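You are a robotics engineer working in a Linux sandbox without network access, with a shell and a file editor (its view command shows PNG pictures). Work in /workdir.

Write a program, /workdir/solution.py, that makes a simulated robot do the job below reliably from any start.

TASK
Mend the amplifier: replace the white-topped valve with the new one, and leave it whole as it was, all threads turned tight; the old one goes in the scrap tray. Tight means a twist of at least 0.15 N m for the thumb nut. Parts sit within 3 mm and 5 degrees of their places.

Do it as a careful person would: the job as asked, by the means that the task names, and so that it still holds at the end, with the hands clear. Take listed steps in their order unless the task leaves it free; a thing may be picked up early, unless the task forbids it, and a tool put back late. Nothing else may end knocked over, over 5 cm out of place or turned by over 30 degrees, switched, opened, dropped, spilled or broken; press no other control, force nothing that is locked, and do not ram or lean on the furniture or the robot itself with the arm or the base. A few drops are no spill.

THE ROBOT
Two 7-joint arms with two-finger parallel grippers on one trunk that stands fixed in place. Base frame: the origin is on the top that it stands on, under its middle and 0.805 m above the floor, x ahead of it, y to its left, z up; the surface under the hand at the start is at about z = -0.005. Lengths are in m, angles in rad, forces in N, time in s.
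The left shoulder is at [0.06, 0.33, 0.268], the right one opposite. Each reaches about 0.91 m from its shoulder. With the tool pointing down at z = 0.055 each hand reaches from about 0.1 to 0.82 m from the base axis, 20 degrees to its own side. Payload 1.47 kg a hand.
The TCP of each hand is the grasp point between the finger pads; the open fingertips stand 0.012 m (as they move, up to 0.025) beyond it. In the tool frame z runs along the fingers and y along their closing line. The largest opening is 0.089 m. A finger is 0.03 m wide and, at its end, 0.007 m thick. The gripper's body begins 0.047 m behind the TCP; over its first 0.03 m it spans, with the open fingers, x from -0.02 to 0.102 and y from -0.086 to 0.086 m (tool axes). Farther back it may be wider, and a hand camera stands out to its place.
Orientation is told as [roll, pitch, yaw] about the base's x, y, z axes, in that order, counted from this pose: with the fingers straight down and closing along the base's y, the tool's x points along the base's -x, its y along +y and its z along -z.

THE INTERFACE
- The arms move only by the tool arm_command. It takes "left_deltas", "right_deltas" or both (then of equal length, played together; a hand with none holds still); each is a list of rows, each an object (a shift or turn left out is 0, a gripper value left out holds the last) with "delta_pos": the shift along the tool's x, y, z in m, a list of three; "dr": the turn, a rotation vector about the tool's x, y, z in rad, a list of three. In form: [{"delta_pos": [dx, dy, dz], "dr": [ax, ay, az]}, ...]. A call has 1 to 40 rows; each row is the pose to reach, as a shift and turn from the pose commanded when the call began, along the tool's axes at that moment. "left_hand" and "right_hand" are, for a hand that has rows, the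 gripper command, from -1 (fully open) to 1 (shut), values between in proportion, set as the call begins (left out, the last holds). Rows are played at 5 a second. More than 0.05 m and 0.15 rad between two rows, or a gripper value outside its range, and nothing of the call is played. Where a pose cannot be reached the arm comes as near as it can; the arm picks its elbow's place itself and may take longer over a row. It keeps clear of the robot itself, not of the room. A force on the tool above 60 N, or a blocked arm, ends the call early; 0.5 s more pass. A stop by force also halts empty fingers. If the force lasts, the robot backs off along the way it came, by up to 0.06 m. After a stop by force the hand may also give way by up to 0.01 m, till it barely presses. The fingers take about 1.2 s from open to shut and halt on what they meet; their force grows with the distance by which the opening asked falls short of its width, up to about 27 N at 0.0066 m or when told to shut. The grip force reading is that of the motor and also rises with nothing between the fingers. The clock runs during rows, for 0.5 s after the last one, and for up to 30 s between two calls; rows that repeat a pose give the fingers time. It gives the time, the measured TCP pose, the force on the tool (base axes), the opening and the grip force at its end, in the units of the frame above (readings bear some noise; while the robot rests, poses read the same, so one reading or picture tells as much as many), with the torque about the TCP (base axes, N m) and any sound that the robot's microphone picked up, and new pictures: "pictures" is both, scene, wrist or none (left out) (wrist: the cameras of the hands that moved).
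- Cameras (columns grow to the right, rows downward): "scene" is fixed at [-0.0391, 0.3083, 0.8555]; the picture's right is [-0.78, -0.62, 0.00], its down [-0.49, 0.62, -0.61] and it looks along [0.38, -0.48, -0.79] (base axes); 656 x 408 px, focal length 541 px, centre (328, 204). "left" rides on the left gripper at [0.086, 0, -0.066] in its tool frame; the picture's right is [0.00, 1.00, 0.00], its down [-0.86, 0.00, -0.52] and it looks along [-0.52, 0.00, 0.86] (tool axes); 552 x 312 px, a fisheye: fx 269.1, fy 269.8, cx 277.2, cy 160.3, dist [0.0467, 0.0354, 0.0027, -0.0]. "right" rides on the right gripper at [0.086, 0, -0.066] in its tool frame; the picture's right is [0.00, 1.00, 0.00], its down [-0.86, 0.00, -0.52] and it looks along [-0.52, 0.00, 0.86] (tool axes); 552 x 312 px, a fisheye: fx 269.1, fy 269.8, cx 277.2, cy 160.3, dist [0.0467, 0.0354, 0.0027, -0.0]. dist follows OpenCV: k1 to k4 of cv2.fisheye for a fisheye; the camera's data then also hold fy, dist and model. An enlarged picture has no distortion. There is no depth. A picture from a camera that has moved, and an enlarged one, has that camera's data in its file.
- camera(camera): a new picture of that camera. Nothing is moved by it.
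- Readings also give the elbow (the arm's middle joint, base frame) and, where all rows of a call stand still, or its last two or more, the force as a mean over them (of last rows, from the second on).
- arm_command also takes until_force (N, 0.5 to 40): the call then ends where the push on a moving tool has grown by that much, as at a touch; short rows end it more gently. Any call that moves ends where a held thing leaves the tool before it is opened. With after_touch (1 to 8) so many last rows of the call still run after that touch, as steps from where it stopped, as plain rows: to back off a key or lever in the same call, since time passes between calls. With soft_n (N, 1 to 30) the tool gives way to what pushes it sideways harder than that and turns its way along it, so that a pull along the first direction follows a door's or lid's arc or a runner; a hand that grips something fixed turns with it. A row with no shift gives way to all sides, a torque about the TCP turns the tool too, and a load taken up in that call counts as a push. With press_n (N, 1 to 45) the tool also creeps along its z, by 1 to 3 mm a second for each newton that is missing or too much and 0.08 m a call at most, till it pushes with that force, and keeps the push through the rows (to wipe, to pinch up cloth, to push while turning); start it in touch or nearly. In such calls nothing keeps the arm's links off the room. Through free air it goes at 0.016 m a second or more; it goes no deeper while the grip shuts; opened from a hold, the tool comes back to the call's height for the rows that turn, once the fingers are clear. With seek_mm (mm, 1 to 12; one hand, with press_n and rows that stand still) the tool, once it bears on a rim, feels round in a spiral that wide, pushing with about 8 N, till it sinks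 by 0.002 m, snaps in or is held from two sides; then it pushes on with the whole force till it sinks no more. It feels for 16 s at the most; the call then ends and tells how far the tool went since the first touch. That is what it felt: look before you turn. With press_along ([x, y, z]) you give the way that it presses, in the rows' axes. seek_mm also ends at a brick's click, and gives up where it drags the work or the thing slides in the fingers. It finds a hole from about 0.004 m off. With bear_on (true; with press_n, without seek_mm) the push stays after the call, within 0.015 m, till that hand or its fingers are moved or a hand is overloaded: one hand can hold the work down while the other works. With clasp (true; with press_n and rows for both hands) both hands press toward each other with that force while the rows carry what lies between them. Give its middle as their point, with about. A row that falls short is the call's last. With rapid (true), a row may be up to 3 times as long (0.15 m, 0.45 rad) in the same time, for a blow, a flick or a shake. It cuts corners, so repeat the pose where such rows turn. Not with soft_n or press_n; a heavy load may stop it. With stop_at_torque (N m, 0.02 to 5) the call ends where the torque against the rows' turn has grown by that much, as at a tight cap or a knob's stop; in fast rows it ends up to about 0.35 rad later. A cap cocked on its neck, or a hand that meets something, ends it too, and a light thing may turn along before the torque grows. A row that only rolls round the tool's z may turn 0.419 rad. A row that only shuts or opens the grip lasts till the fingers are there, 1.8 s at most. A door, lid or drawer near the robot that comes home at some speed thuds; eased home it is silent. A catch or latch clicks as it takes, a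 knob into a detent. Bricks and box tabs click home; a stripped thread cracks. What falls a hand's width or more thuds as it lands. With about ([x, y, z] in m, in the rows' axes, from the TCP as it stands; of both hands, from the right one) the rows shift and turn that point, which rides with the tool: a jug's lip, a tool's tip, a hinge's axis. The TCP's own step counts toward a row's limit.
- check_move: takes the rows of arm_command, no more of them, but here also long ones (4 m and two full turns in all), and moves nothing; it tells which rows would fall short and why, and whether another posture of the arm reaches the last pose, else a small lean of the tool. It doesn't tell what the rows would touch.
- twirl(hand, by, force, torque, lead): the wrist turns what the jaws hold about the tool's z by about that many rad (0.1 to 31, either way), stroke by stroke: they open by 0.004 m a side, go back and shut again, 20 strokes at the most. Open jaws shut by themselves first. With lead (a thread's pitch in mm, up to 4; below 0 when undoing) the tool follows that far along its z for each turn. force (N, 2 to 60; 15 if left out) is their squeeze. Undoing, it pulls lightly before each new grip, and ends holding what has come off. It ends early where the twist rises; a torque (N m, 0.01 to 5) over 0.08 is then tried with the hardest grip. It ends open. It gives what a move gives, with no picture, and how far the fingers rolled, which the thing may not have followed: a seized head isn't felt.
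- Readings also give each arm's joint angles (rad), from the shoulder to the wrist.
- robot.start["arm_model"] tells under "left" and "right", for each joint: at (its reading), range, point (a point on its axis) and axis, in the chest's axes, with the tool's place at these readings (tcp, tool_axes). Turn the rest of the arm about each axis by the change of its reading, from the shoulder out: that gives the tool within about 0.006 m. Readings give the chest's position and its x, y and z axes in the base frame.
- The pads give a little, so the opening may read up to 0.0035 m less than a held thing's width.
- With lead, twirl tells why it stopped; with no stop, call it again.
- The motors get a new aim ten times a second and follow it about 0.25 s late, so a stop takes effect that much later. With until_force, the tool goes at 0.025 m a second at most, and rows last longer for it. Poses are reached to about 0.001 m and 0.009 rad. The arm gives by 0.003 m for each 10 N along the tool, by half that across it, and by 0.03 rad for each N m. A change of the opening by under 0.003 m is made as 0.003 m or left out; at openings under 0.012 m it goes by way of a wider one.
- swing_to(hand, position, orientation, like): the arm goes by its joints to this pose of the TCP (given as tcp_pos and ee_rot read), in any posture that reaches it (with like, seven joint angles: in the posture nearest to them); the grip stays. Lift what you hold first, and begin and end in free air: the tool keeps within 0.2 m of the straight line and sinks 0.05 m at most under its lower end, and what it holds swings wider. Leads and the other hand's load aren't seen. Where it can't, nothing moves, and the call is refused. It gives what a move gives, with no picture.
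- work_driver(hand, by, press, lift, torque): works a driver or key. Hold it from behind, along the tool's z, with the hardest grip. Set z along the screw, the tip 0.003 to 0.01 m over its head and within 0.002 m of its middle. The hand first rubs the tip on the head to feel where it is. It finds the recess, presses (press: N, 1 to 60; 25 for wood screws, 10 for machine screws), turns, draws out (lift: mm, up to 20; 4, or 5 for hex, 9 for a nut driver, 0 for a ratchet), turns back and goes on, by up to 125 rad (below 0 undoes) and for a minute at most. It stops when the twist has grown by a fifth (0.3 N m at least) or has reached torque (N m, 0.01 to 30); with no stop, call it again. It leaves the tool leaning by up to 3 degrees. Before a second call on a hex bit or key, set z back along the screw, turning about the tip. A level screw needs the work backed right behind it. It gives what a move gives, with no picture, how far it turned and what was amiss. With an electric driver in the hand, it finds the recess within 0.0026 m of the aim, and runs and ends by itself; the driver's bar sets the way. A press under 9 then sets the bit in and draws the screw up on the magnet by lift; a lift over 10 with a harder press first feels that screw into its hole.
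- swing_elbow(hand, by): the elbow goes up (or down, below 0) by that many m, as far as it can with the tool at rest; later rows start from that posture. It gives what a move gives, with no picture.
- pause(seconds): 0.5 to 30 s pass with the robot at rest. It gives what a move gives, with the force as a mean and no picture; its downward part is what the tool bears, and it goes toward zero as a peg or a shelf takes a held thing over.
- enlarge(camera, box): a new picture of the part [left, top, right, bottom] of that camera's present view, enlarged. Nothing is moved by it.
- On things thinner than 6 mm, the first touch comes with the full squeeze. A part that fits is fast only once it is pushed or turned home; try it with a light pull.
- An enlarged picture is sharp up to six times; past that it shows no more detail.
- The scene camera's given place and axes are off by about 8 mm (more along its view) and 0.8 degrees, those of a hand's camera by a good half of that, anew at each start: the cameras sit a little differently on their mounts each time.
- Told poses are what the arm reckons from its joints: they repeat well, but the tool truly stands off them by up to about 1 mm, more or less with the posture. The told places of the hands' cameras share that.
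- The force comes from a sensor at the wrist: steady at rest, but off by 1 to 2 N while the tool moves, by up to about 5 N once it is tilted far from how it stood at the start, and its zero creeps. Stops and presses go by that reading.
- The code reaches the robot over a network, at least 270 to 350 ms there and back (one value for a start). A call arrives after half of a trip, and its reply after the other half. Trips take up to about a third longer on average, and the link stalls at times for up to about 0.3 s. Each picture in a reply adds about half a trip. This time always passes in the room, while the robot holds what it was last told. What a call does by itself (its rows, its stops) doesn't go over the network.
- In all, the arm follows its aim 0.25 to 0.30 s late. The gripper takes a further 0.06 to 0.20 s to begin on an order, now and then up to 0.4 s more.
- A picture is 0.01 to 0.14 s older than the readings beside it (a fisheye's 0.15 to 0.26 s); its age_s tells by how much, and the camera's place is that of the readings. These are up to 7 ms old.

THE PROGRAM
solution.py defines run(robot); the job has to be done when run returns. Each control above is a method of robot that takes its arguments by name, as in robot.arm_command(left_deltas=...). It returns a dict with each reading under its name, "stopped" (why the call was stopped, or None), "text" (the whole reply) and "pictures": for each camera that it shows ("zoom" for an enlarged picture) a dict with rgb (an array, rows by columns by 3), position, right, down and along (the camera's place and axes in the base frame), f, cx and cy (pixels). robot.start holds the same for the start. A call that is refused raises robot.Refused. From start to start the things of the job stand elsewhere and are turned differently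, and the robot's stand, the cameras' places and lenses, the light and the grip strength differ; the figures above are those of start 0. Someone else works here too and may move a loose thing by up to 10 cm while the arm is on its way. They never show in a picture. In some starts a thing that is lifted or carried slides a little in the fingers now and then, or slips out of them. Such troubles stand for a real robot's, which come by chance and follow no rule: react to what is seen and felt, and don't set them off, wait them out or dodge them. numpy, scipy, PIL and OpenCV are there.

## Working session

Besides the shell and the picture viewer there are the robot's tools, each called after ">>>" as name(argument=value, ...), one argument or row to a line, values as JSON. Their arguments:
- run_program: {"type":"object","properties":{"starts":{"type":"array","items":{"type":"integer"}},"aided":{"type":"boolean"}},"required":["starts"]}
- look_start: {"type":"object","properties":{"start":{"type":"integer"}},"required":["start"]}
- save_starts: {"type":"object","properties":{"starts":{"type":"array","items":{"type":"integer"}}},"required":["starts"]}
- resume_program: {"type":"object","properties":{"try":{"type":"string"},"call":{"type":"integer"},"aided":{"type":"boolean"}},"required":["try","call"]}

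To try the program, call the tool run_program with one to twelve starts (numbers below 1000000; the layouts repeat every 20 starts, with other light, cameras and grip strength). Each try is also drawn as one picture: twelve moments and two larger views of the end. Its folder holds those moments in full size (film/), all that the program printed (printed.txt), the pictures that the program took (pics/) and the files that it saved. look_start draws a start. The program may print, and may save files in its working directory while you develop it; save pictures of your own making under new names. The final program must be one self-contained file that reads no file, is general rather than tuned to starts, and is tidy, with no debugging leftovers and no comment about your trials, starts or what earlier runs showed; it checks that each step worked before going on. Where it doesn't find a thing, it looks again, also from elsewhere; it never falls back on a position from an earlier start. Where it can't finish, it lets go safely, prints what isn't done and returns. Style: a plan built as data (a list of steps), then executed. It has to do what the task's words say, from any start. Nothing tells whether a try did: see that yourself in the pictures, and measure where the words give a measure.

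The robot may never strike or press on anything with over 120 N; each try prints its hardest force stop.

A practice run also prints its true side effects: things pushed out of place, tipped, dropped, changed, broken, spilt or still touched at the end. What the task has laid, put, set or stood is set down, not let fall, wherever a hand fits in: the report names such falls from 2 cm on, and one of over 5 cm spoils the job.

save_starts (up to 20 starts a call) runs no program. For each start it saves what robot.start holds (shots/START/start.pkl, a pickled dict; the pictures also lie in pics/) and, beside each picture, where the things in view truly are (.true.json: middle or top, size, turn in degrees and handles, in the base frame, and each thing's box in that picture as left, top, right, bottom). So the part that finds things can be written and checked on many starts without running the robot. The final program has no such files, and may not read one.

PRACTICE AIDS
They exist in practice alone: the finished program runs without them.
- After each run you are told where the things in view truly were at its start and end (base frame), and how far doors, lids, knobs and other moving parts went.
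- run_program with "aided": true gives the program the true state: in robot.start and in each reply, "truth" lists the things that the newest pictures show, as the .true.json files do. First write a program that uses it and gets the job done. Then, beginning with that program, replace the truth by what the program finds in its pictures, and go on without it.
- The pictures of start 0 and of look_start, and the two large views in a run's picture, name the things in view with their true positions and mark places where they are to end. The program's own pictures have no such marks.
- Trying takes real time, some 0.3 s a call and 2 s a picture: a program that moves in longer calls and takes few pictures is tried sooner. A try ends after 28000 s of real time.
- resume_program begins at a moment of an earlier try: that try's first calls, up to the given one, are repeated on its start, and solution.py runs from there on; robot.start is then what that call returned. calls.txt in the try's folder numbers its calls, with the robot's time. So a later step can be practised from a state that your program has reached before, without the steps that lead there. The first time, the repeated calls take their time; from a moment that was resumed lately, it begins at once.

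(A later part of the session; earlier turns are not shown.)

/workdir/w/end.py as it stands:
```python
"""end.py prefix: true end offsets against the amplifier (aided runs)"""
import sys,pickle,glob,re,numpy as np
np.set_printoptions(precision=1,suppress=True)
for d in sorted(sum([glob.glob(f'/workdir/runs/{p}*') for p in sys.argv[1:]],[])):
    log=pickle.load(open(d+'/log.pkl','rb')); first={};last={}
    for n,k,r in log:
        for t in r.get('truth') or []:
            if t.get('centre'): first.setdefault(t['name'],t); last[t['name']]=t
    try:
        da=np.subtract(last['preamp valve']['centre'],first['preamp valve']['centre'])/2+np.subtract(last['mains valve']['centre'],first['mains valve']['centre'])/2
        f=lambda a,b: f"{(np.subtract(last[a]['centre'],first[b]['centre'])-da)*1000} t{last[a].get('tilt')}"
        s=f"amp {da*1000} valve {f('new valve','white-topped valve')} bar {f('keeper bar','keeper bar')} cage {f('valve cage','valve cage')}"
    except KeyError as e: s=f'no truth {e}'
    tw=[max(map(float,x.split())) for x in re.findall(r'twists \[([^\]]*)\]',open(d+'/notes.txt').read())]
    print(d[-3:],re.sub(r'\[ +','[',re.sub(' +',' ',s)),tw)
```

```bash
cd /workdir && ls && ls w && python3 w/end.py 036 2>&1 | head -120
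```

```text
__pycache__
pics
runs
shots
solution.py
start0
w
a.png
b.png
bak
bak2
bak3
build.py
cal13.pkl
data.py
dev.py
e1.py
e2.py
e3.py
e4.py
ed.py
end.py
flip.py
ik.py
lib0.py
mont.py
moves.py
nt.sh
off.py
old
p1_base.py
p2_parts.py
p3_vision.py
p4_arm.py
p5_job.py
qh.py
stops.py
t1.py
t10.py
t11.py
t12.py
t13.py
t2.py
t3.py
t4.py
t5.py
t6.py
t7.py
t8.py
t9.py
t_box.py
t_choose.py
t_col.py
t_fit.py
tr.py
truth.txt
v0.py
260 amp [0.5 0. 0. ] valve [-0.5 0. 0. ] t0 bar [-0.5 -1. 0. ] t0 cage [0.5 0. 0. ] t0 [0.28, 0.31]
262 amp [0. 0.5 0. ] valve [0. 0.5 0. ] t0 bar [0. 0.5 0. ] t0 cage [1. 0.5 0. ] t0 [0.27, 0.34]
263 amp [1. 0. 0.] valve [0. -1. 0.] t0 bar [0. 0. 0.] t0 cage [1. 0. 0.] t0 [0.31, 0.27]
265 amp [0.5 1. 0. ] valve [-0.5 -1. 0. ] t0 bar [0.5 0. 0. ] t0 cage [0.5 -1. 0. ] t0 [0.31, 0.41]
266 amp [0. 0. 0.] valve [-1. 0. 0.] t1 bar [0. 0. 0.] t0 cage [0. 0. 0.] t0 [0.25, 0.36]
270 amp [1. 0. 0.] valve [-1. 0. 0.] t0 bar [0. 0. 0.] t0 cage [0. -1. 0.] t0 [0.33, 0.33]
274 amp [0.5 0. 0. ] valve [-0.5 0. 0. ] t0 bar [-0.5 -1. 0. ] t0 cage [-0.5 0. 0. ] t0 [0.34, 0.34]
275 amp [0. 0. 0.] valve [0. 0. 0.] t0 bar [1. 0. 0.] t0 cage [1. 0. 0.] t0 [0.35, 0.33]
277 amp [0. 0. 0.] valve [0. 0. 0.] t1 bar [1. 0. 0.] t0 cage [0. 0. 0.] t0 [0.28, 0.34]
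279 amp [0.5 0.5 0. ] valve [-0.5 -1.5 0. ] t0 bar [-0.5 -0.5 0. ] t0 cage [0.5 -1.5 0. ] t0 [0.26, 0.35]
```

```bash
cd /workdir && wc -l w/p*.py && cat w/build.py && cat w/p1_base.py w/p2_parts.py
```

```text
  128 w/p1_base.py
  130 w/p2_parts.py
  268 w/p3_vision.py
  189 w/p4_arm.py
  777 w/p5_job.py
 1492 total
import sys,glob,pickle,base64,re,os
os.chdir('/workdir/w')
def source(): return ''.join(open(f).read() for f in sorted(glob.glob('p[0-9]_*.py')))
def dev(resume=None,stop=None,outdir='',budget=4500,drop='[]',leave=0,salt=0,share='(0,1)',skip='()'):
    return source()+f'\nRESUME = {resume!r}\nSTOP = {stop!r}\nOUTDIR = {outdir!r}\nBUDGET = {budget}\nDROP = {drop}\nLEAVE = {leave}\nSALT = {salt}\nSHARE = {share}\nSKIP = {skip}\n'+open('dev.py').read()
def state(spec):
    """run:aim-prefix[:call:lost part], comma separated"""
    import t_col; out={}
    for one in spec.split(','):
        run,at,*more=one.split(':'); r=t_col.Run(run); at=[k for k in r.states if k.startswith(at)][0]; s=r.states[at]
        if more: s['call']=int(more[0]); s['lost']=more[1]
        if 'bar_red' in s['job'] or (s['job'].get('bar_tint') is None and s.get('lost')=='bar'):
            s['job'].update(bar_tint=t_col.hue_and_purity(t_col.learned(r)[0]),bar_hole=False)
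        clock=float([l.split()[1] for l in open(r.dir+'calls.txt') if l.split()[0]==str(s['call'])][0]); print('resume',run,'call',s['call'],clock)
        out[clock]=(at,base64.b64encode(pickle.dumps(s)).decode())
    return out
if __name__=='__main__':
    a=dict(x.split('=',1) for x in sys.argv[1:])
    if 'final' in a: src=''.join(l for l in source().splitlines(True) if not l.rstrip().endswith('#D'))
    else: src=dev(state(a['run']) if 'run' in a else None,a.get('stop'),**{k:a[k] for k in ('drop','leave','salt','share','skip') if k in a})
    if 'final' in a: src=re.sub(r'\n{3,}(?=    )','\n\n',src); src=re.sub(r'\n{4,}','\n\n\n',src)
    compile(src,'solution.py','exec'); open('../solution.py','w').write(src); print(len(src.splitlines()),'lines')
"""Mends the valve amplifier.

The left hand does the work and is guided by its own camera, which it first calibrates on a
thumb nut. The right hand holds the amplifier down while the old valve is pulled.

Poses are 4x4 matrices in the base frame. The amplifier's frame lies on the mat under the middle
of the cage, with x towards its back, y along the studs to the left and z up.
"""
from contextlib import suppress
from dataclasses import dataclass
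from functools import partial
from itertools import product

import cv2
import numpy as np
from numpy.linalg import inv, norm
from scipy.interpolate import interp1d
from scipy.optimize import least_squares
from scipy.spatial.transform import Rotation


class Setback(Exception):
    """A step did not go as meant."""


def require(holds, complaint):
    if not holds:
        raise Setback(complaint)


# ---------------------------------------------------------------------------------- geometry

QUARTER = np.pi / 2
FLIP = np.diag([-1.0, 1.0, -1.0, 1.0])      # the tool pointing down, at yaw 0


def shift(x=0.0, y=0.0, z=0.0):
    pose = np.eye(4)
    pose[:3, 3] = x, y, z
    return pose


def turn(x=0.0, y=0.0, z=0.0):
    pose = np.eye(4)
    pose[:3, :3] = Rotation.from_rotvec([x, y, z]).as_matrix()
    return pose


def nudge(six):
    return shift(*six[:3]) @ turn(*six[3:])


def origin(pose):
    return pose[:3, 3]


def rotvec(pose):
    return Rotation.from_matrix(pose[:3, :3]).as_rotvec()


def heading(pose):
    """The turn of a roughly upright frame about the vertical."""
    return np.arctan2(pose[1, 0] - pose[0, 1], pose[0, 0] + pose[1, 1])


def apply(pose, points):
    return np.asarray(points) @ pose[:3, :3].T + origin(pose)


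def unit(vectors):
    return vectors / norm(vectors, axis=-1, keepdims=True)


def wrap(angle):
    return (angle + np.pi) % (2 * np.pi) - np.pi


def spread(extent, step):
    """Values from -extent over 0 to extent, at most a step apart."""
    return np.linspace(-extent, extent, 2 * int(np.ceil(extent / step)) + 1)


def at_height(pose, z):
    return shift(z=z - pose[2, 3]) @ pose


def level(pose, z):
    """The upright pose with the same place and heading, at that height."""
    return shift(*origin(pose)[:2], z) @ turn(z=heading(pose))


# An outline is an array of edge points, each row a position and the edge's direction there.

def arc(radius, y=0.0, z=0.0, count=40, first=0.0, last=2 * np.pi):
    angle = first + (last - first) * (np.arange(count) + 0.5) / count
    cos, sin, zero = np.cos(angle), np.sin(angle), np.zeros(count)
    return np.stack([radius * cos, y + radius * sin, z + zero, -sin, cos, zero], 1)


def line(start, end, count=20):
    return np.c_[np.linspace(start, end, count), np.tile(unit(np.subtract(end, start)), (count, 1))]


def oblong(half_x, half_y, corner=0.005):
    return np.vstack(
        [line((x, corner - half_y, 0), (x, half_y - corner, 0), 50) for x in (-half_x, half_x)]
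        + [line((corner - half_x, y, 0), (half_x - corner, y, 0)) for y in (-half_y, half_y)])


def lathe(profile, marks, lens, spacing):
    """The outline of a thing that is round about z, as a lens at that place sees it.

    The profile lists (z, radius) upwards; at the heights in marks an edge runs round it.
    """
    facing, spans, pieces = np.arctan2(lens[1], lens[0]), [], []
    for (z0, r0), (z1, r1) in zip(profile, profile[1:]):
        grazing = (r0 + (r1 - r0) / (z1 - z0) * (lens[2] - z0)) / (norm(lens[:2]) + 1e-9)
        spans.append(np.arccos(np.clip(grazing, -1, 1)))
        for angle in (facing - spans[-1], facing + spans[-1]) if abs(grazing) < 1 else ():
            ends = [(r * np.cos(angle), r * np.sin(angle), z) for z, r in ((z0, r0), (z1, r1))]
            pieces.append(line(*ends, int(np.hypot(z1 - z0, r1 - r0) * np.sin(spans[-1]) / spacing)))
    for (z, radius), below, above in zip(profile[1:], spans, spans[1:]):
        first, last = 0 if z in marks else min(below, above), max(below, above)
        pieces += [arc(radius, 0, z, int(radius * (last - first) / spacing),
                       facing + side * first, facing + side * last) for side in (-1, 1)]
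    return np.vstack(pieces)


# ----------------------------------------------------------------------- the parts' measures

STUD_Y = 0.082                              # the studs stand this far to either side
SOCKETS_Y = (-0.044, 0.0, 0.044)
CHASSIS_TOP, SOCKET_TOP, BAR_TOP, CAGE_TOP, STUD_TOP, NUT_TOP = (
    0.043, 0.051, 0.119, 0.134, 0.145, 0.147)
LEVELS = (0, CHASSIS_TOP, 0.095, CAGE_TOP)  # of what a loose thing may come to lie on
CLEAR = 0.17                                # over the mat, for all that passes over the amplifier
MAT_Z, MAT_BACK, MAT_LEFT, BENCH = 0.004, 0.114, 0.36, -0.009
TRAY_FLOOR, TRAY_RIM = 0.004, 0.025
STAND = (-0.035, -0.195, 0.02)              # the top of a wooden ring on the mat
PITCH = 0.001

# A valve's frame is in its middle, with y towards its top.
VALVE_RADIUS, PIN_LENGTH, FOOT, BAND, DOME = 0.0105, 0.007, -0.03, (-0.018, -0.011), 0.012
VALVE_PROFILE = [(-0.029, 0.0104), (BAND[0], 0.0105), (BAND[1], 0.0105), (DOME, 0.0104),
                 (0.021, 0.0103), (0.026, 0.0068), (0.0285, 0.0018), (0.033, 0.0012)]
STUD_PROFILE = [(-0.008, 0.003), (-0.001, 0.003), (0.0, 0.002), (1e-6, 0.0)]

# What the hand has to keep off, as (x, y, half x, half y, top, rounding) in the amplifier's frame.
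FIXTURES = [
    (0.03, 0, 0.07, 0.125, CHASSIS_TOP, 0),
    (0.072, -0.074, 0.017, 0.027, 0.091, 0), (0.072, -0.074, 0.026, 0.018, 0.082, 0),  # transformers
    (0.072, 0.066, 0.017, 0.036, 0.108, 0), (0.072, 0.066, 0.026, 0.026, 0.098, 0),
    (0.072, -0.006, 0, 0, 0.1, 0.0145),                                                # capacitor
    *((0, y, 0, 0, STUD_TOP, 0.005) for y in (-STUD_Y, STUD_Y)),
    *((0, y, 0, 0, 0.112, VALVE_RADIUS) for y in SOCKETS_Y),
    (*STAND[:2], 0, 0, STAND[2], 0.02),
    (0.425, 0, 0.2, 1, 1, 0), (0.39, 0, 0.2, 1, 0.11, 0)]           # the shelf and what stands under it
TRAY_WALLS = ([(x, 0, 0.002, 0.048, 0, 0) for x in (-0.053, 0.053)]
              + [(0, y, 0.053, 0.002, 0, 0) for y in (-0.048, 0.048)])


def stud_edges(lens):
    return lathe(STUD_PROFILE, [0.0], lens, 0.0003)


def valve_edges(lens):
    lying = turn(x=-QUARTER)
    outline = lathe(VALVE_PROFILE, [*BAND, DOME], apply(inv(lying), lens), 0.001)
    return np.c_[apply(lying, outline[:, :3]), apply(lying, outline[:, 3:])]


def plate_edges(half_x, half_y, radius, z=0.0):
    """A plate with a circle at each stud."""
    return np.vstack([oblong(half_x, half_y), arc(radius, STUD_Y, z), arc(radius, -STUD_Y, z)])


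@dataclass(eq=False)
class Shape:
    """What a thing looks like, and how it is looked for."""
    edges: object                           # its outline, or what gives that for a lens' place
    half: tuple                             # of its extent in x and y
    twist: float                            # how far it turns either way until it looks the same
    hint: float                             # the share of its outline that is worth a closer look
    proof: float                            # the share that has to be seen from close by
    hidden: float = 0.0                     # how much of that the fingers may hide
    cell: float = 0.0005                    # the grain at which it is matched
    reds: tuple = ()                        # (point, how much red there speaks for it) pairs
    hold: float = 0.0                       # the y at which it is best held

    def outline(self, view, pose):
        return self.edges(origin(inv(pose) @ view.camera)) if callable(self.edges) else self.edges


NUT = Shape(np.vstack([arc(0.012, count=60), arc(0.0032)]), (0.012, 0.012), 0, 0.6, 0.7, 0.2, 0.0003)
UPTURNED_NUT = Shape(np.vstack([arc(0.012, z=-0.004), arc(0.006, count=60), arc(0.0032, count=20)]),
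                     NUT.half, 0, 0.6, 0.6, 0.12, 0.0003, hold=-0.0093)
NUTS = [UPTURNED_NUT, NUT]
STUD = Shape(stud_edges, (0.005, 0.005), 0, 0.5, 0.5, cell=0.0002)
CAGE = Shape(plate_edges(0.027, 0.097, 0.0039), (0.027, 0.097), QUARTER, 0.45, 0.68, 0.18)
BAR = Shape(plate_edges(0.011, 0.09, 0.0035), (0.011, 0.09), QUARTER, 0.5, 0.68)
VALVE = Shape(valve_edges, (VALVE_RADIUS, 0.036), np.pi, 0.48, 0.68, 0.22, reds=(
    ((0, np.mean(BAND), VALVE_RADIUS), 0.3), ((0, 0.002, 0.007), -0.15), ((0, -0.027, 0.005), -0.15)))
TRAY = Shape(oblong(0.055, 0.05, 0.012), (0.055, 0.05), QUARTER, 0.45, 0.45)
CLOSED_TOP = Shape(plate_edges(0.027, 0.097, 0.012, NUT_TOP - CAGE_TOP), (0.027, 0.097), 0.5, 0.4, 0.4)


@dataclass(eq=False)
class Part:
    """A loose thing. Its frame is in the middle of its top, unless it is a valve."""
    name: str
    shape: Shape
    height: float                           # of its frame over what it lies on
    grip: float = 0.0                       # of the TCP over its top
    seat: np.ndarray = None                 # where it belongs, in the amplifier's frame
    parking: np.ndarray = None              # where it waits, likewise
    way: tuple = ()                         # where it passes from the one to the other
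    lying: np.ndarray = None                # where it was last known to be, while it is off
    lost: bool = False
    breadth: float = None                   # as seen from above, while it may lie on any side

    @property
    def width(self):
        return 2 * self.shape.half[0]

    @property
    def rough(self):
        return self.breadth is not None

    @property
    def blocks(self):
        top = VALVE_RADIUS if self.shape is VALVE else 0
        return TRAY_WALLS if self.shape is TRAY else [(0, 0, *self.shape.half, top, 0)]

    @property
    def footprint(self):
        """What it covers where it lies, as rows of x, y, z and a radius."""
        half_x, half_y = self.shape.half
        return np.array([(0, y, -self.height, half_x) for y in spread(half_y - half_x / 2, half_x)])


def list_parts():
    crosswise, ready = turn(z=QUARTER), shift(0.02, 0.26)
    over_left_stud = shift(0, STUD_Y, CLEAR + 0.013)
    end_first = (shift(z=CLEAR + 0.091), shift(0, 0.48, CLEAR + 0.091) @ turn(z=0.3))
    return {part.name: part for part in (
        Part('left nut', NUT, 0.013, 0.015, seat=shift(0, STUD_Y, NUT_TOP),
             parking=shift(0.09, 0.26), way=(over_left_stud,)),
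        Part('right nut', NUT, 0.013, 0.015, seat=shift(0, -STUD_Y, NUT_TOP),
             parking=shift(0.09, 0.22), way=(over_left_stud,)),
        Part('cage', CAGE, 0.091, -0.003, seat=shift(z=CAGE_TOP),
             parking=shift(-0.01, 0.57) @ crosswise, way=end_first),
        Part('bar', BAR, 0.008, 0.018, seat=shift(z=BAR_TOP),
             parking=shift(0.02, 0.34) @ crosswise, way=(shift(z=CLEAR + 0.008) @ turn(z=0.8),)),
        Part('old valve', VALVE, VALVE_RADIUS, parking=ready),
        Part('new valve', VALVE, VALVE_RADIUS, parking=ready),
        Part('scrap tray', TRAY, TRAY_RIM))}
```

```bash
cd /workdir && cat w/p3_vision.py w/p4_arm.py
```

```text
# ------------------------------------------------------------------------------------ seeing

def sample(image, pixels):
    pixels = pixels.astype(np.float32)
    return cv2.remap(image, pixels[..., 0], pixels[..., 1], cv2.INTER_LINEAR,
                     borderMode=cv2.BORDER_REPLICATE)


def told_pose(picture):
    pose = shift(*picture['position'])
    pose[:3, :3] = np.array([picture['right'], picture['down'], picture['along']]).T
    return pose


def is_red(rgb, share=0.48):
    return (rgb[..., 1] < share * rgb[..., 0]) & (rgb[..., 2] < (share + 0.14) * rgb[..., 0])


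def hue_and_purity(rgb):
    hsv = cv2.cvtColor(np.float32(rgb).reshape(-1, 1, 3), cv2.COLOR_RGB2HSV).reshape(np.shape(rgb))
    return np.radians(hsv[..., 0]), hsv[..., 1]


class View:
    """An enlarged picture of the hand's camera."""

    def __init__(self, eye, picture):
        self.eye = eye
        self.tool = told_pose(picture) @ inv(eye.MOUNT)
        self.rgb = np.asarray(picture['rgb'], np.float32)
        self.focal = picture['f']
        self.centre = np.array([picture['cx'], picture['cy']]) - 0.5

    @property
    def camera(self):
        return self.eye.camera_at(self.tool)

    def project(self, points):
        local = apply(inv(self.camera), points)
        return self.centre + self.focal * local[..., :2] / np.maximum(local[..., 2:], 1e-4)

    def shows(self, pixels, margin=2):
        size = np.array(self.rgb.shape[1::-1])
        return np.all((pixels > margin) & (pixels < size - 1 - margin), -1)

    def onto(self, plane, points):
        """Where the rays through these points meet the xy plane of a pose, in that frame."""
        lens, points = origin(inv(plane) @ self.camera), apply(inv(plane), points)
        return lens + (points - lens) * (lens[2] / (lens[2] - points[..., 2:]))

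    def flatten(self, plane, half, cell):
        """The picture as it lies in the xy plane of a pose, and which cells it covers."""
        x, y = np.meshgrid(*[np.arange(-n, n + 1) * cell for n in half])
        pixels = self.project(apply(plane, np.stack([x, y, 0 * x], -1)))
        blur = max(0.8, 0.4 * cell * self.focal / norm(origin(plane) - origin(self.camera)))
        return sample(cv2.GaussianBlur(self.rgb, (0, 0), blur), pixels), self.shows(pixels)

    def colour(self, pose, half):
        """The prevailing colour in a square round a pose."""
        return np.median(self.flatten(pose, (8, 8), half / 8)[0], axis=(0, 1))

    def shows_hole(self, pose):
        middle, *beside = [self.colour(pose @ shift(y=y), 0.002).sum() for y in (0, -0.009, 0.009)]
        return middle < 0.6 * min(beside)

    def patches(self, tint):
        """The rim of each large patch that has that tint, as points on the rays to it."""
        hue, purity = hue_and_purity(cv2.GaussianBlur(self.rgb, (0, 0), 1))
        mask = np.uint8((abs(wrap(hue - tint[0])) < 0.11) & (purity > 0.65 * tint[1]))
        rims = [rim[:, 0] for rim in cv2.findContours(mask, cv2.RETR_EXTERNAL, cv2.CHAIN_APPROX_NONE)[0]
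                if cv2.contourArea(rim) > 150]
        return [apply(self.camera, np.c_[(rim - self.centre) / self.focal, np.ones(len(rim))])
                for rim in rims]

    def streaks(self, plane, tint):
        """The poses of the long, narrow patches of a tint as they lie in the xy plane of a pose."""
        for rim in sorted(self.patches(tint), key=len, reverse=True):
            middle, size, degrees = cv2.minAreaRect(np.float32(self.onto(plane, rim)[:, :2]))
            if 0.06 < max(size) < 0.4 and min(size) < 0.4 * max(size) and norm(middle) < 0.25:
                angle = np.radians(degrees) + QUARTER * (size[0] > size[1])
                yield plane @ shift(*middle) @ turn(z=wrap(2 * angle) / 2)

    def slide(self, shape, guess, reach, cell, taken):
        """Slides a shape in its plane to where the edges run its way; gives score and pose."""
        outline = shape.outline(self, guess)
        points = self.onto(guess, apply(guess, outline[:, :3]))
        way = unit(self.onto(guess, apply(guess, outline[:, :3] + 1e-4 * outline[:, 3:])) - points)
        cells = np.round(points[:, :2] / cell).astype(int)
        half, spare = np.abs(cells).max(0), int(reach / cell)
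        kernel = np.zeros((2 * half[1] + 1, 2 * half[0] + 1, 2), np.float32)
        np.add.at(kernel, tuple((cells + half).T[::-1]),
                  np.c_[way[:, 1] ** 2 - way[:, 0] ** 2, -2 * way[:, 0] * way[:, 1]] / len(way))
        flat, covered = self.flatten(guess, half + spare, cell)
        dy, dx = np.gradient(cv2.GaussianBlur(np.log(flat + 25), (0, 0), 1), axis=(0, 1))
        xx, yy, xy = (dx * dx).sum(2), (dy * dy).sum(2), (dx * dy).sum(2)
        field = np.dstack([xx - yy, 2 * xy]) * (covered / (xx + yy + 0.03 ** 2))[..., None]
        scores = cv2.matchTemplate(field.astype(np.float32), kernel, cv2.TM_CCORR)
        for point, weight in shape.reds:
            x, y = np.clip(self.onto(guess, apply(guess, point))[:2] / cell + half, 0, 2 * half).astype(int)
            scores += weight * is_red(flat[y:y + 2 * spare + 1, x:x + 2 * spare + 1])
        for place in taken:
            spot = (self.onto(guess, origin(place))[:2] / cell + spare).astype(int).tolist()
            cv2.circle(scores, spot, int(np.clip(max(shape.half), 0.02, 0.036) / cell), 0, -1)
        _, score, _, best = cv2.minMaxLoc(scores)
        return score, guess @ shift(*(np.array(best) - spare) * cell)

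    def match(self, shape, guess, reach, twist=0.0, depth=0.0, tilt=0.0, taken=()):
        """The best score and pose of a shape, so far shifted, turned, raised and tipped at most.

        It is not looked for at places that are taken.
        """
        cell = shape.cell * (1 + 15 * reach + 5 * tilt)
        share = 2 * cell / max(shape.half)
        lens = origin(inv(guess) @ self.camera)
        guesses = [guess @ shift(*lens * rise / lens[2]) @ turn(z=angle) @ turn(x=tip)
                   for rise in spread(depth, share * lens[2])
                   for angle in spread(min(twist, shape.twist), share)
                   for tip in spread(tilt, share * lens[2] / max(shape.half))]
        return max((self.slide(shape, each, reach, cell, taken) for each in guesses),
                   key=lambda hit: hit[0])

    def trace(self, outline, pose, reach):
        """The edge next to each point of an outline: its pixel, its normal and its weight."""
        pixels = self.project(apply(pose, outline[:, :3]))
        way = unit(self.project(apply(pose, outline[:, :3] + 1e-4 * outline[:, 3:])) - pixels)
        normal = way[:, ::-1] * [1, -1]
        steps = np.arange(-reach - 1, reach + 1.01, 0.5)
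        across = steps[None, :, None] * normal[:, None]
        profile = np.mean([sample(self.rgb, (pixels + k * way)[:, None] + across)
                           for k in range(-3, 4)], 0)
        slope, steps = norm(profile[:, 4:] - profile[:, :-4], axis=2), steps[2:-2]
        best = (slope * np.exp(-0.5 * (steps / reach) ** 2)).argmax(1)
        peak = slope[np.arange(len(best)), best]
        mass = np.maximum(slope - 0.6 * peak[:, None], 1e-9) * (abs(steps - steps[best, None]) <= 2)
        offset = (mass * steps).sum(1) / mass.sum(1)
        contrast = peak / (norm(profile.mean(1), axis=1) + 40)
        weight = np.clip(contrast / 0.05 - 0.4, 0, 1) * self.shows(pixels, reach)
        return pixels + offset[:, None] * normal, normal, weight

    def gaps(self, outline, pose, edges):
        """How many pixels each point of an outline lies off its traced edge."""
        return ((self.project(apply(pose, outline[:, :3])) - edges[0]) * edges[1]).sum(1)

    def support(self, outline, pose):
        """The share of an outline that lies on edges."""
        edges = self.trace(outline, pose, 3)
        return np.mean(edges[2] * (abs(self.gaps(outline, pose, edges)) < 1.5))


def fit(sights, guess, slack, reaches=(8, 4, 2.5)):
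    """Draws a pose onto the edges in (view, outline) pairs; slack is its six-fold leeway."""
    slack, six = np.maximum(slack, 1e-6), np.zeros(6)
    for reach in reaches:
        traces = [view.trace(outline, guess @ nudge(six * slack), reach) for view, outline in sights]

        def misfit(trial):
            pose = guess @ nudge(trial * slack)
            gaps = np.concatenate([edges[2] * view.gaps(outline, pose, edges)
                                   for (view, outline), edges in zip(sights, traces)])
            return np.r_[gaps / np.sqrt(1 + (2 * gaps / reach) ** 2), 3 * trial]

        six = least_squares(misfit, six, max_nfev=20).x
    return guess @ nudge(six * slack)


def fit_bar(views, tint, guess):
    """Fits the bar into the patches of its tint, whichever side of it is up.

    Gives the share of its outline that agrees, the pose of its top, and its breadth from above.
    """
    rims = [np.vstack([np.empty((0, 3)), *view.patches(tint)])[::4] for view in views]
    lenses = np.repeat([origin(view.camera) for view in views], [len(rim) for rim in rims], axis=0)
    rays = np.vstack(rims) - lenses

    def box(values):
        middle = guess @ shift(*values[:3]) @ turn(z=values[3]) @ turn(x=values[4])
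        return middle, np.array([values[5] / 2, BAR.half[1], np.interp(values[5], (0.008, 0.02), (0.007, 0.003))])

    def misses(values):
        """How far each ray passes outside the box."""
        middle, half = box(values)
        normals = unit(np.cross((rays @ middle[:3, :3])[:, None], np.eye(3)))
        return (abs((normals * apply(inv(middle), lenses)[:, None]).sum(2)) - abs(normals) @ half).max(1)

    def refine(pitch):
        values = np.array([0, 0, 0, 0, pitch, 0.015])
        for scale in (0.012, 0.004, 0.0012):
            values = least_squares(misses, values, loss='arctan', f_scale=scale,
                                   x_scale=[1, 1, 1, 10, 10, 0.3], max_nfev=30).x
        middle, half = box(values)
        corners = apply(middle, list(product(*zip(-half, half))))
        length = sum(cv2.arcLength(cv2.convexHull(np.float32(view.project(corners))), True) for view in views)
        agreement = 4 * np.sum(abs(misses(values)) < 0.001) / max(length, 2 * len(rays))
        return agreement, middle @ shift(z=half[2]), values[5]

    overlay([(view, BAR.edges) for view in views], max(map(refine, spread(0.5, 0.25)), key=lambda hit: hit[0])[1])  #D
    return max(map(refine, spread(0.5, 0.25)), key=lambda hit: hit[0])


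class Eye:
    """The camera on a hand, with what is known of how it truly sits."""
    MOUNT = shift(0.0868, -0.0012, -0.065) @ turn(-0.4258, -0.4258, 1.5284)

    def __init__(self, robot, arm):
        self.robot, self.arm = robot, arm
        self.lens = robot.start['pictures'][arm.side]
        self.error = np.zeros(6)            # of the camera on its mount
        self.sag = np.zeros(2)              # of the hand, about the base's x and y
        self.view = None                    # the latest

    def true_tool(self, tool):
        return tool @ turn(*tool[:2, :3].T @ self.sag)

    def camera_at(self, tool):
        return self.true_tool(tool) @ self.MOUNT @ nudge(self.error)

    def look(self, pose, half_x, half_y):
        """An enlarged picture that covers an oblong in the xy plane of a pose."""
        corners = [(x, y, 0) for x in (-half_x, half_x) for y in (-half_y, half_y)]
        rays = apply(inv(self.camera_at(self.arm.tool)) @ pose, corners)
        off_axis = np.arctan2(norm(rays[:, :2], axis=1), rays[:, 2])
        radius = self.lens['f'] * off_axis * np.polyval([*self.lens['dist'][::-1], 1], off_axis ** 2)
        pixels = unit(rays[:, :2]) * radius[:, None] + [self.lens['cx'], self.lens['cy']]
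        height, width = self.lens['rgb'].shape[:2]
        u, v = np.clip((pixels.min(0) + pixels.max(0)) / 2, 8, [width - 8, height - 8])
        half = np.clip(1.15 * np.abs(pixels - [u, v]).max(), width / 12, width / 2.5)
        u, rise = np.clip(u, half, width - half), min(half / 2, v, height - v)
        box = [int(u - half), int(v - rise), int(u + half), int(v + rise)]
        self.view = View(self, self.robot.enlarge(camera=self.arm.side, box=box)['pictures']['zoom'])
        return self.view

    def see(self, shape, guess, reach, twist=0.0, depth=0.0, tilt=0.0, gripped=False):
        """The exact pose of a shape that is close to a guess, or None if it is not there."""
        view = self.look(guess, *np.add(shape.half, reach))
        slack = [reach, reach, depth, tilt, tilt / 10, min(twist, shape.twist)]
        hits = []
        for leeway in {(0, 0), (depth, tilt)}:
            pose = view.match(shape, guess, reach, twist, *leeway)[1]
            outline = shape.outline(view, pose)
            pose = fit([(view, outline)], pose, slack, (4, 2.5) if shape is STUD else (8, 4, 2.5))
            hits.append((view.support(outline, pose), pose))
        support, pose = max(hits, key=lambda hit: hit[0])
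        overlay([(view, shape.outline(view, pose))], pose)  #D
        note('see', shape.half, support, (origin(inv(guess) @ pose) * 1000).round(2), (rotvec(inv(guess) @ pose) * 1000).round(), origin(pose))  #D
        return pose if support > shape.proof - gripped * shape.hidden else None

    def calibrate(self, sightings, tops, felt_z):
        """Finds the camera's true seat and the tops of the nuts from (nut, view, edges) sightings.

        Pictures can't tell the height of the camera from that of the nuts, so the first nut's
        height comes from a touch.
        """
        def misfit(values):
            self.error, self.sag = values[:6], values[6:8]
            tops = values[8:].reshape(2, 3)
            gaps = [edges[2] * view.gaps(NUT.edges, shift(*tops[nut]), edges)
                    * norm(origin(view.camera) - tops[nut]) / view.focal
                    for nut, view, edges in sightings]
            return 1000 * np.concatenate(gaps + [[10 * (tops[0, 2] - felt_z)], 0.1 * values[3:8]])

        best = least_squares(misfit, np.r_[np.zeros(8), origin(tops[0]), origin(tops[1])], x_scale=1e-3,
                             loss='soft_l1', f_scale=0.5).x
        spread = np.mean(np.abs(misfit(best)))
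        note('calibration', best * 1000, spread)  #D
        require(spread < 0.4, 'the views of the nuts do not agree')
        return best[8:].reshape(2, 3)


# ------------------------------------------------------------------------------------ moving

WIDEST = 0.0888
NEAREST, FARTHEST = 0.265, 0.62             # from the shoulder, for the upright hand at ease
GIVE = 0.00025                              # m for each newton that the arm pushes with, at the least
WRIST = 0.27                                # behind the TCP
FINGERTIP = 0.0243                          # beyond the TCP, with the fingers nearly shut


def hand_balls(width):
    """The hand with that opening, as rows of x, y, z in the tool's frame and a radius."""
    balls = [(0.05, 0, -0.09, 0.025), (0, 0, -WRIST, 0.08)]
    balls += [(0, 0, z, 0.045) for z in np.linspace(-0.11, -0.21, 4)]
    for side in (-1, 1):
        balls += [(x, side * (width / 2 + radius), z, radius)
                  for x in np.linspace(-0.0115, 0.0115, 5)
                  for z, radius in ((0.021, 0.0035), (0.016, 0.004), (0.01, 0.005), (0.002, 0.006),
                                    (-0.01, 0.007))]
        balls += [(0, side * (width / 2 + 0.022), -0.036, 0.017),
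                  (0, side * (width / 4 + 0.036), -0.062, 0.019),
                  (0.086, side * 0.012, -0.067, 0.021)]
    return np.array(balls)


def clearance(pose, balls, blocks):
    """How far balls at a pose keep off (frame, block) pairs; a block is laid out as in FIXTURES."""
    least = np.inf
    for frame, (x, y, half_x, half_y, top, rounding) in blocks:
        local = apply(inv(frame) @ pose, balls[:, :3]) - [x, y, top]
        beyond = np.abs(local[:, :2]) - [half_x, half_y]
        aside = norm(np.maximum(beyond, 0), axis=1) + np.minimum(beyond.max(1), 0) - rounding
        away = norm(np.maximum([aside, local[:, 2]], 0), axis=0) + np.clip(aside, local[:, 2], 0)
        least = min(least, (away - balls[:, 3]).min())
    return least


class Arm:
    """One arm with its gripper and its latest readings."""

    def __init__(self, robot, side):
        self.robot, self.side = robot, side
        self.sense = 1 if side == 'left' else -1        # the arms are mirror images
        self.shoulder = np.add(robot.start['chest position'],
                               robot.start['arm_model'][side]['point'][0])
        self.read(robot.start)
        self.aim = self.tool

    def read(self, reply):
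        def value(name):
            return np.array(reply[f'{self.side}_{name}'])

        attitude = Rotation.from_euler('xyz', value('ee_rot')).as_rotvec()
        self.tool = shift(*value('tcp_pos')) @ turn(*attitude) @ FLIP
        self.force, self.torque, self.joints = value('ft_force'), value('ft_torque'), value('joint angles')
        self.width = float(value('width'))
        self.text, self.stopped = reply['text'], reply['stopped']

    def polar(self, pose):
        """A tool pose as reach, bearing, height, wrist turn and tilt, all about the shoulder."""
        x, y, _ = origin(pose) - self.shoulder
        bearing, yaw = np.arctan2(y, x), heading(pose @ FLIP)
        tilt = rotvec(pose @ FLIP @ turn(z=-yaw))
        wound = 0.2 * self.sense * self.joints[6]       # a half turn counts to the wrist's present side
        wrist = wound + wrap(yaw - bearing - np.pi - wound)
        return np.array([np.hypot(x, y), bearing, pose[2, 3], wrist, *tilt[:2]])

    def from_polar(self, reach, bearing, height, wrist, tilt_x=0.0, tilt_y=0.0):
        x, y = self.shoulder[:2] + reach * np.array([np.cos(bearing), np.sin(bearing)])
        return shift(x, y, height) @ turn(tilt_x, tilt_y) @ turn(z=wrist + bearing + np.pi) @ FLIP

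    def with_wrist(self, pose, wrist):
        """The upright tool pose at the same place with that turn of the wrist."""
        return self.from_polar(*self.polar(pose)[:3], wrist)

    def route(self, poses, step=0.04, swing=0.13):
        """Rows of poses that lead straight on, but round the shoulder and short of the wrist's limit."""
        path = []
        for start, end in zip([self.aim, *poses], poses):
            fine = np.linspace(self.polar(start), self.polar(end), 100)
            x, y, _ = (np.linspace(origin(start), origin(end), 100) - self.shoulder).T
            fine[:, 0] = np.maximum(np.hypot(x, y), np.minimum(fine[:, 0], NEAREST))
            fine[:, 1] = np.arctan2(y, x)
            reach, bearing, height, wrist, *tilt = np.diff(fine, axis=0).T
            length = norm([reach, bearing * fine[1:, 0], height], axis=0)
            angle = abs(wrist + bearing) + norm(tilt, axis=0)
            count = np.r_[0, np.cumsum(np.maximum(length / step, angle / swing) + 1e-9)]
            marks = np.linspace(0, count[-1], max(1, int(count[-1] + 0.99)) + 1)[1:]
            path += [self.from_polar(*row) for row in interp1d(count, fine, axis=0)(marks)]
        return path

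    def rows(self, path):
        """A path as shifts and turns from the present aim; a turn goes on past a half turn."""
        rows, last = [], np.zeros(3)
        for move in inv(self.aim) @ path:
            angle = rotvec(move)
            last = angle if norm(angle - last) < np.pi else angle - 2 * np.pi * unit(angle)
            rows.append({'delta_pos': origin(move).tolist(), 'dr': last.tolist()})
        return {f'{self.side}_deltas': rows}

    def can_reach(self, *poses):
        reply = self.robot.check_move(**self.rows(self.route(poses, 0.1, 0.35)))
        note('check', reply['text'][:200])  #D
        return 'every row is in reach' in reply['text']

    def play(self, path, width=None, **manner):
        """Follows a path; tells whether it was stopped on the way."""
        if width is not None:
            manner[f'{self.side}_hand'] = float(np.clip(1 - 2 * width / WIDEST, -1, 1))
        for first in range(0, len(path), 40):
            piece = path[first:first + 40]
            self.read(self.robot.arm_command(**self.rows(piece), **manner))
            short = 'out of reach' in self.text
            track(self, piece[-1], manner)  #D
            self.aim = self.tool if self.stopped or short or 'press_n' in manner else piece[-1]
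            require(not short, f'the {self.side} arm could not reach')
            require('left the tool' not in (self.stopped or ''), 'what was held slipped out')
            if self.stopped:
                return True
        return False

    def move(self, *poses, step=0.04, width=None):
        path = self.route(poses, step)
        require(not self.play(path + path[-1:], width), f'the arm was stopped: {self.stopped}')

    def travel(self, pose, height, width=None):
        """Goes up to a height, across and down to a pose, and feels its way once it is low."""
        up, over, low = [at_height(end, max(z, end[2, 3]))
                         for end, z in ((self.aim, height), (pose, height), (pose, height - 0.055))]
        self.move(up, over, low, width=width)
        if low[2, 3] > pose[2, 3]:
            require(not self.feel(pose, 6, 0.005), 'something stood in the way')
            self.rest()

    def swing(self, pose, flare=0.0):
        """Goes to a pose by the joints, if there is a way; the elbow ends up, or that far outwards."""
        bearing, wrist = self.sense * self.polar(pose)[[1, 3]]
        like = np.array([-bearing, -0.5, 0, 2.4, 0, 1.2, wrist]) + flare * np.array([0, -0.3, 1, 0, 1, 0, 0])
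        attitude = Rotation.from_rotvec(rotvec(pose @ FLIP)).as_euler('xyz')
        note('swing from', self.joints)  #D
        with suppress(self.robot.Refused):
            self.read(self.robot.swing_to(hand=self.side, position=origin(pose).tolist(),
                                          orientation=attitude.tolist(), like=like.tolist()))
            track(self, pose, {'swing': flare})  #D
            self.aim = self.tool if self.stopped else pose
            require(not self.stopped, f'the arm was stopped: {self.stopped}')

    def settle(self, pose, points=((0, 0, 0),)):
        """Goes to a pose and trims it until these points of the tool stand over their places."""
        self.move(pose, step=0.02)
        for enough in np.linspace(0.0003, 0.0006, 7):
            if norm((apply(pose, points) - apply(self.tool, points))[:, :2], axis=1).max() < enough:
                break
            miss = inv(self.tool) @ at_height(pose, self.tool[2, 3])
            self.play([self.aim @ nudge(0.6 * np.r_[origin(miss), rotvec(miss)])] * 2)

    def feel(self, pose, force, step=0.002):
        """Goes towards a pose until the push has grown by that force; tells whether it has."""
        return self.play(self.route([pose], step), until_force=force)

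    def lower(self, depth, force, step=0.002):
        return self.feel(shift(z=-depth) @ self.aim, force, step)

    def lift(self, height, step=0.02):
        self.move(shift(z=height) @ self.aim, step=step)

    def press(self, force, **manner):
        """Pushes straight down with that force; tells whether it was stopped."""
        return self.play([self.aim] * 8, press_n=force, press_along=(-self.aim[2, :3]).tolist(), **manner)

    def back_off(self, height):
        """Rises with care after a push, which leaves the arm's own aim unknown until it is free."""
        caught = height > 0 and self.lower(-height, float(np.clip(self.force[2] + 12, 4, 40)), step=0.005)
        self.rest()
        self.aim = self.tool
        return not caught

    def roll(self, angle, rise, width=None, step=0.41, **manner):
        """Sets the fingers, then turns the upright tool anticlockwise while it rises."""
        shares = np.linspace(0, 1, int(np.ceil(abs(angle) / step)) + 1)[1:]
        path = [shift(z=rise * share) @ self.aim @ turn(z=-angle * share) for share in shares]
        return self.play([self.aim] * (0 if width is None else 4) + path, width, **manner)

    def grip(self, width):
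        self.play([self.aim], width)

    def rest(self):
        self.read(self.robot.pause(seconds=0.5))
```

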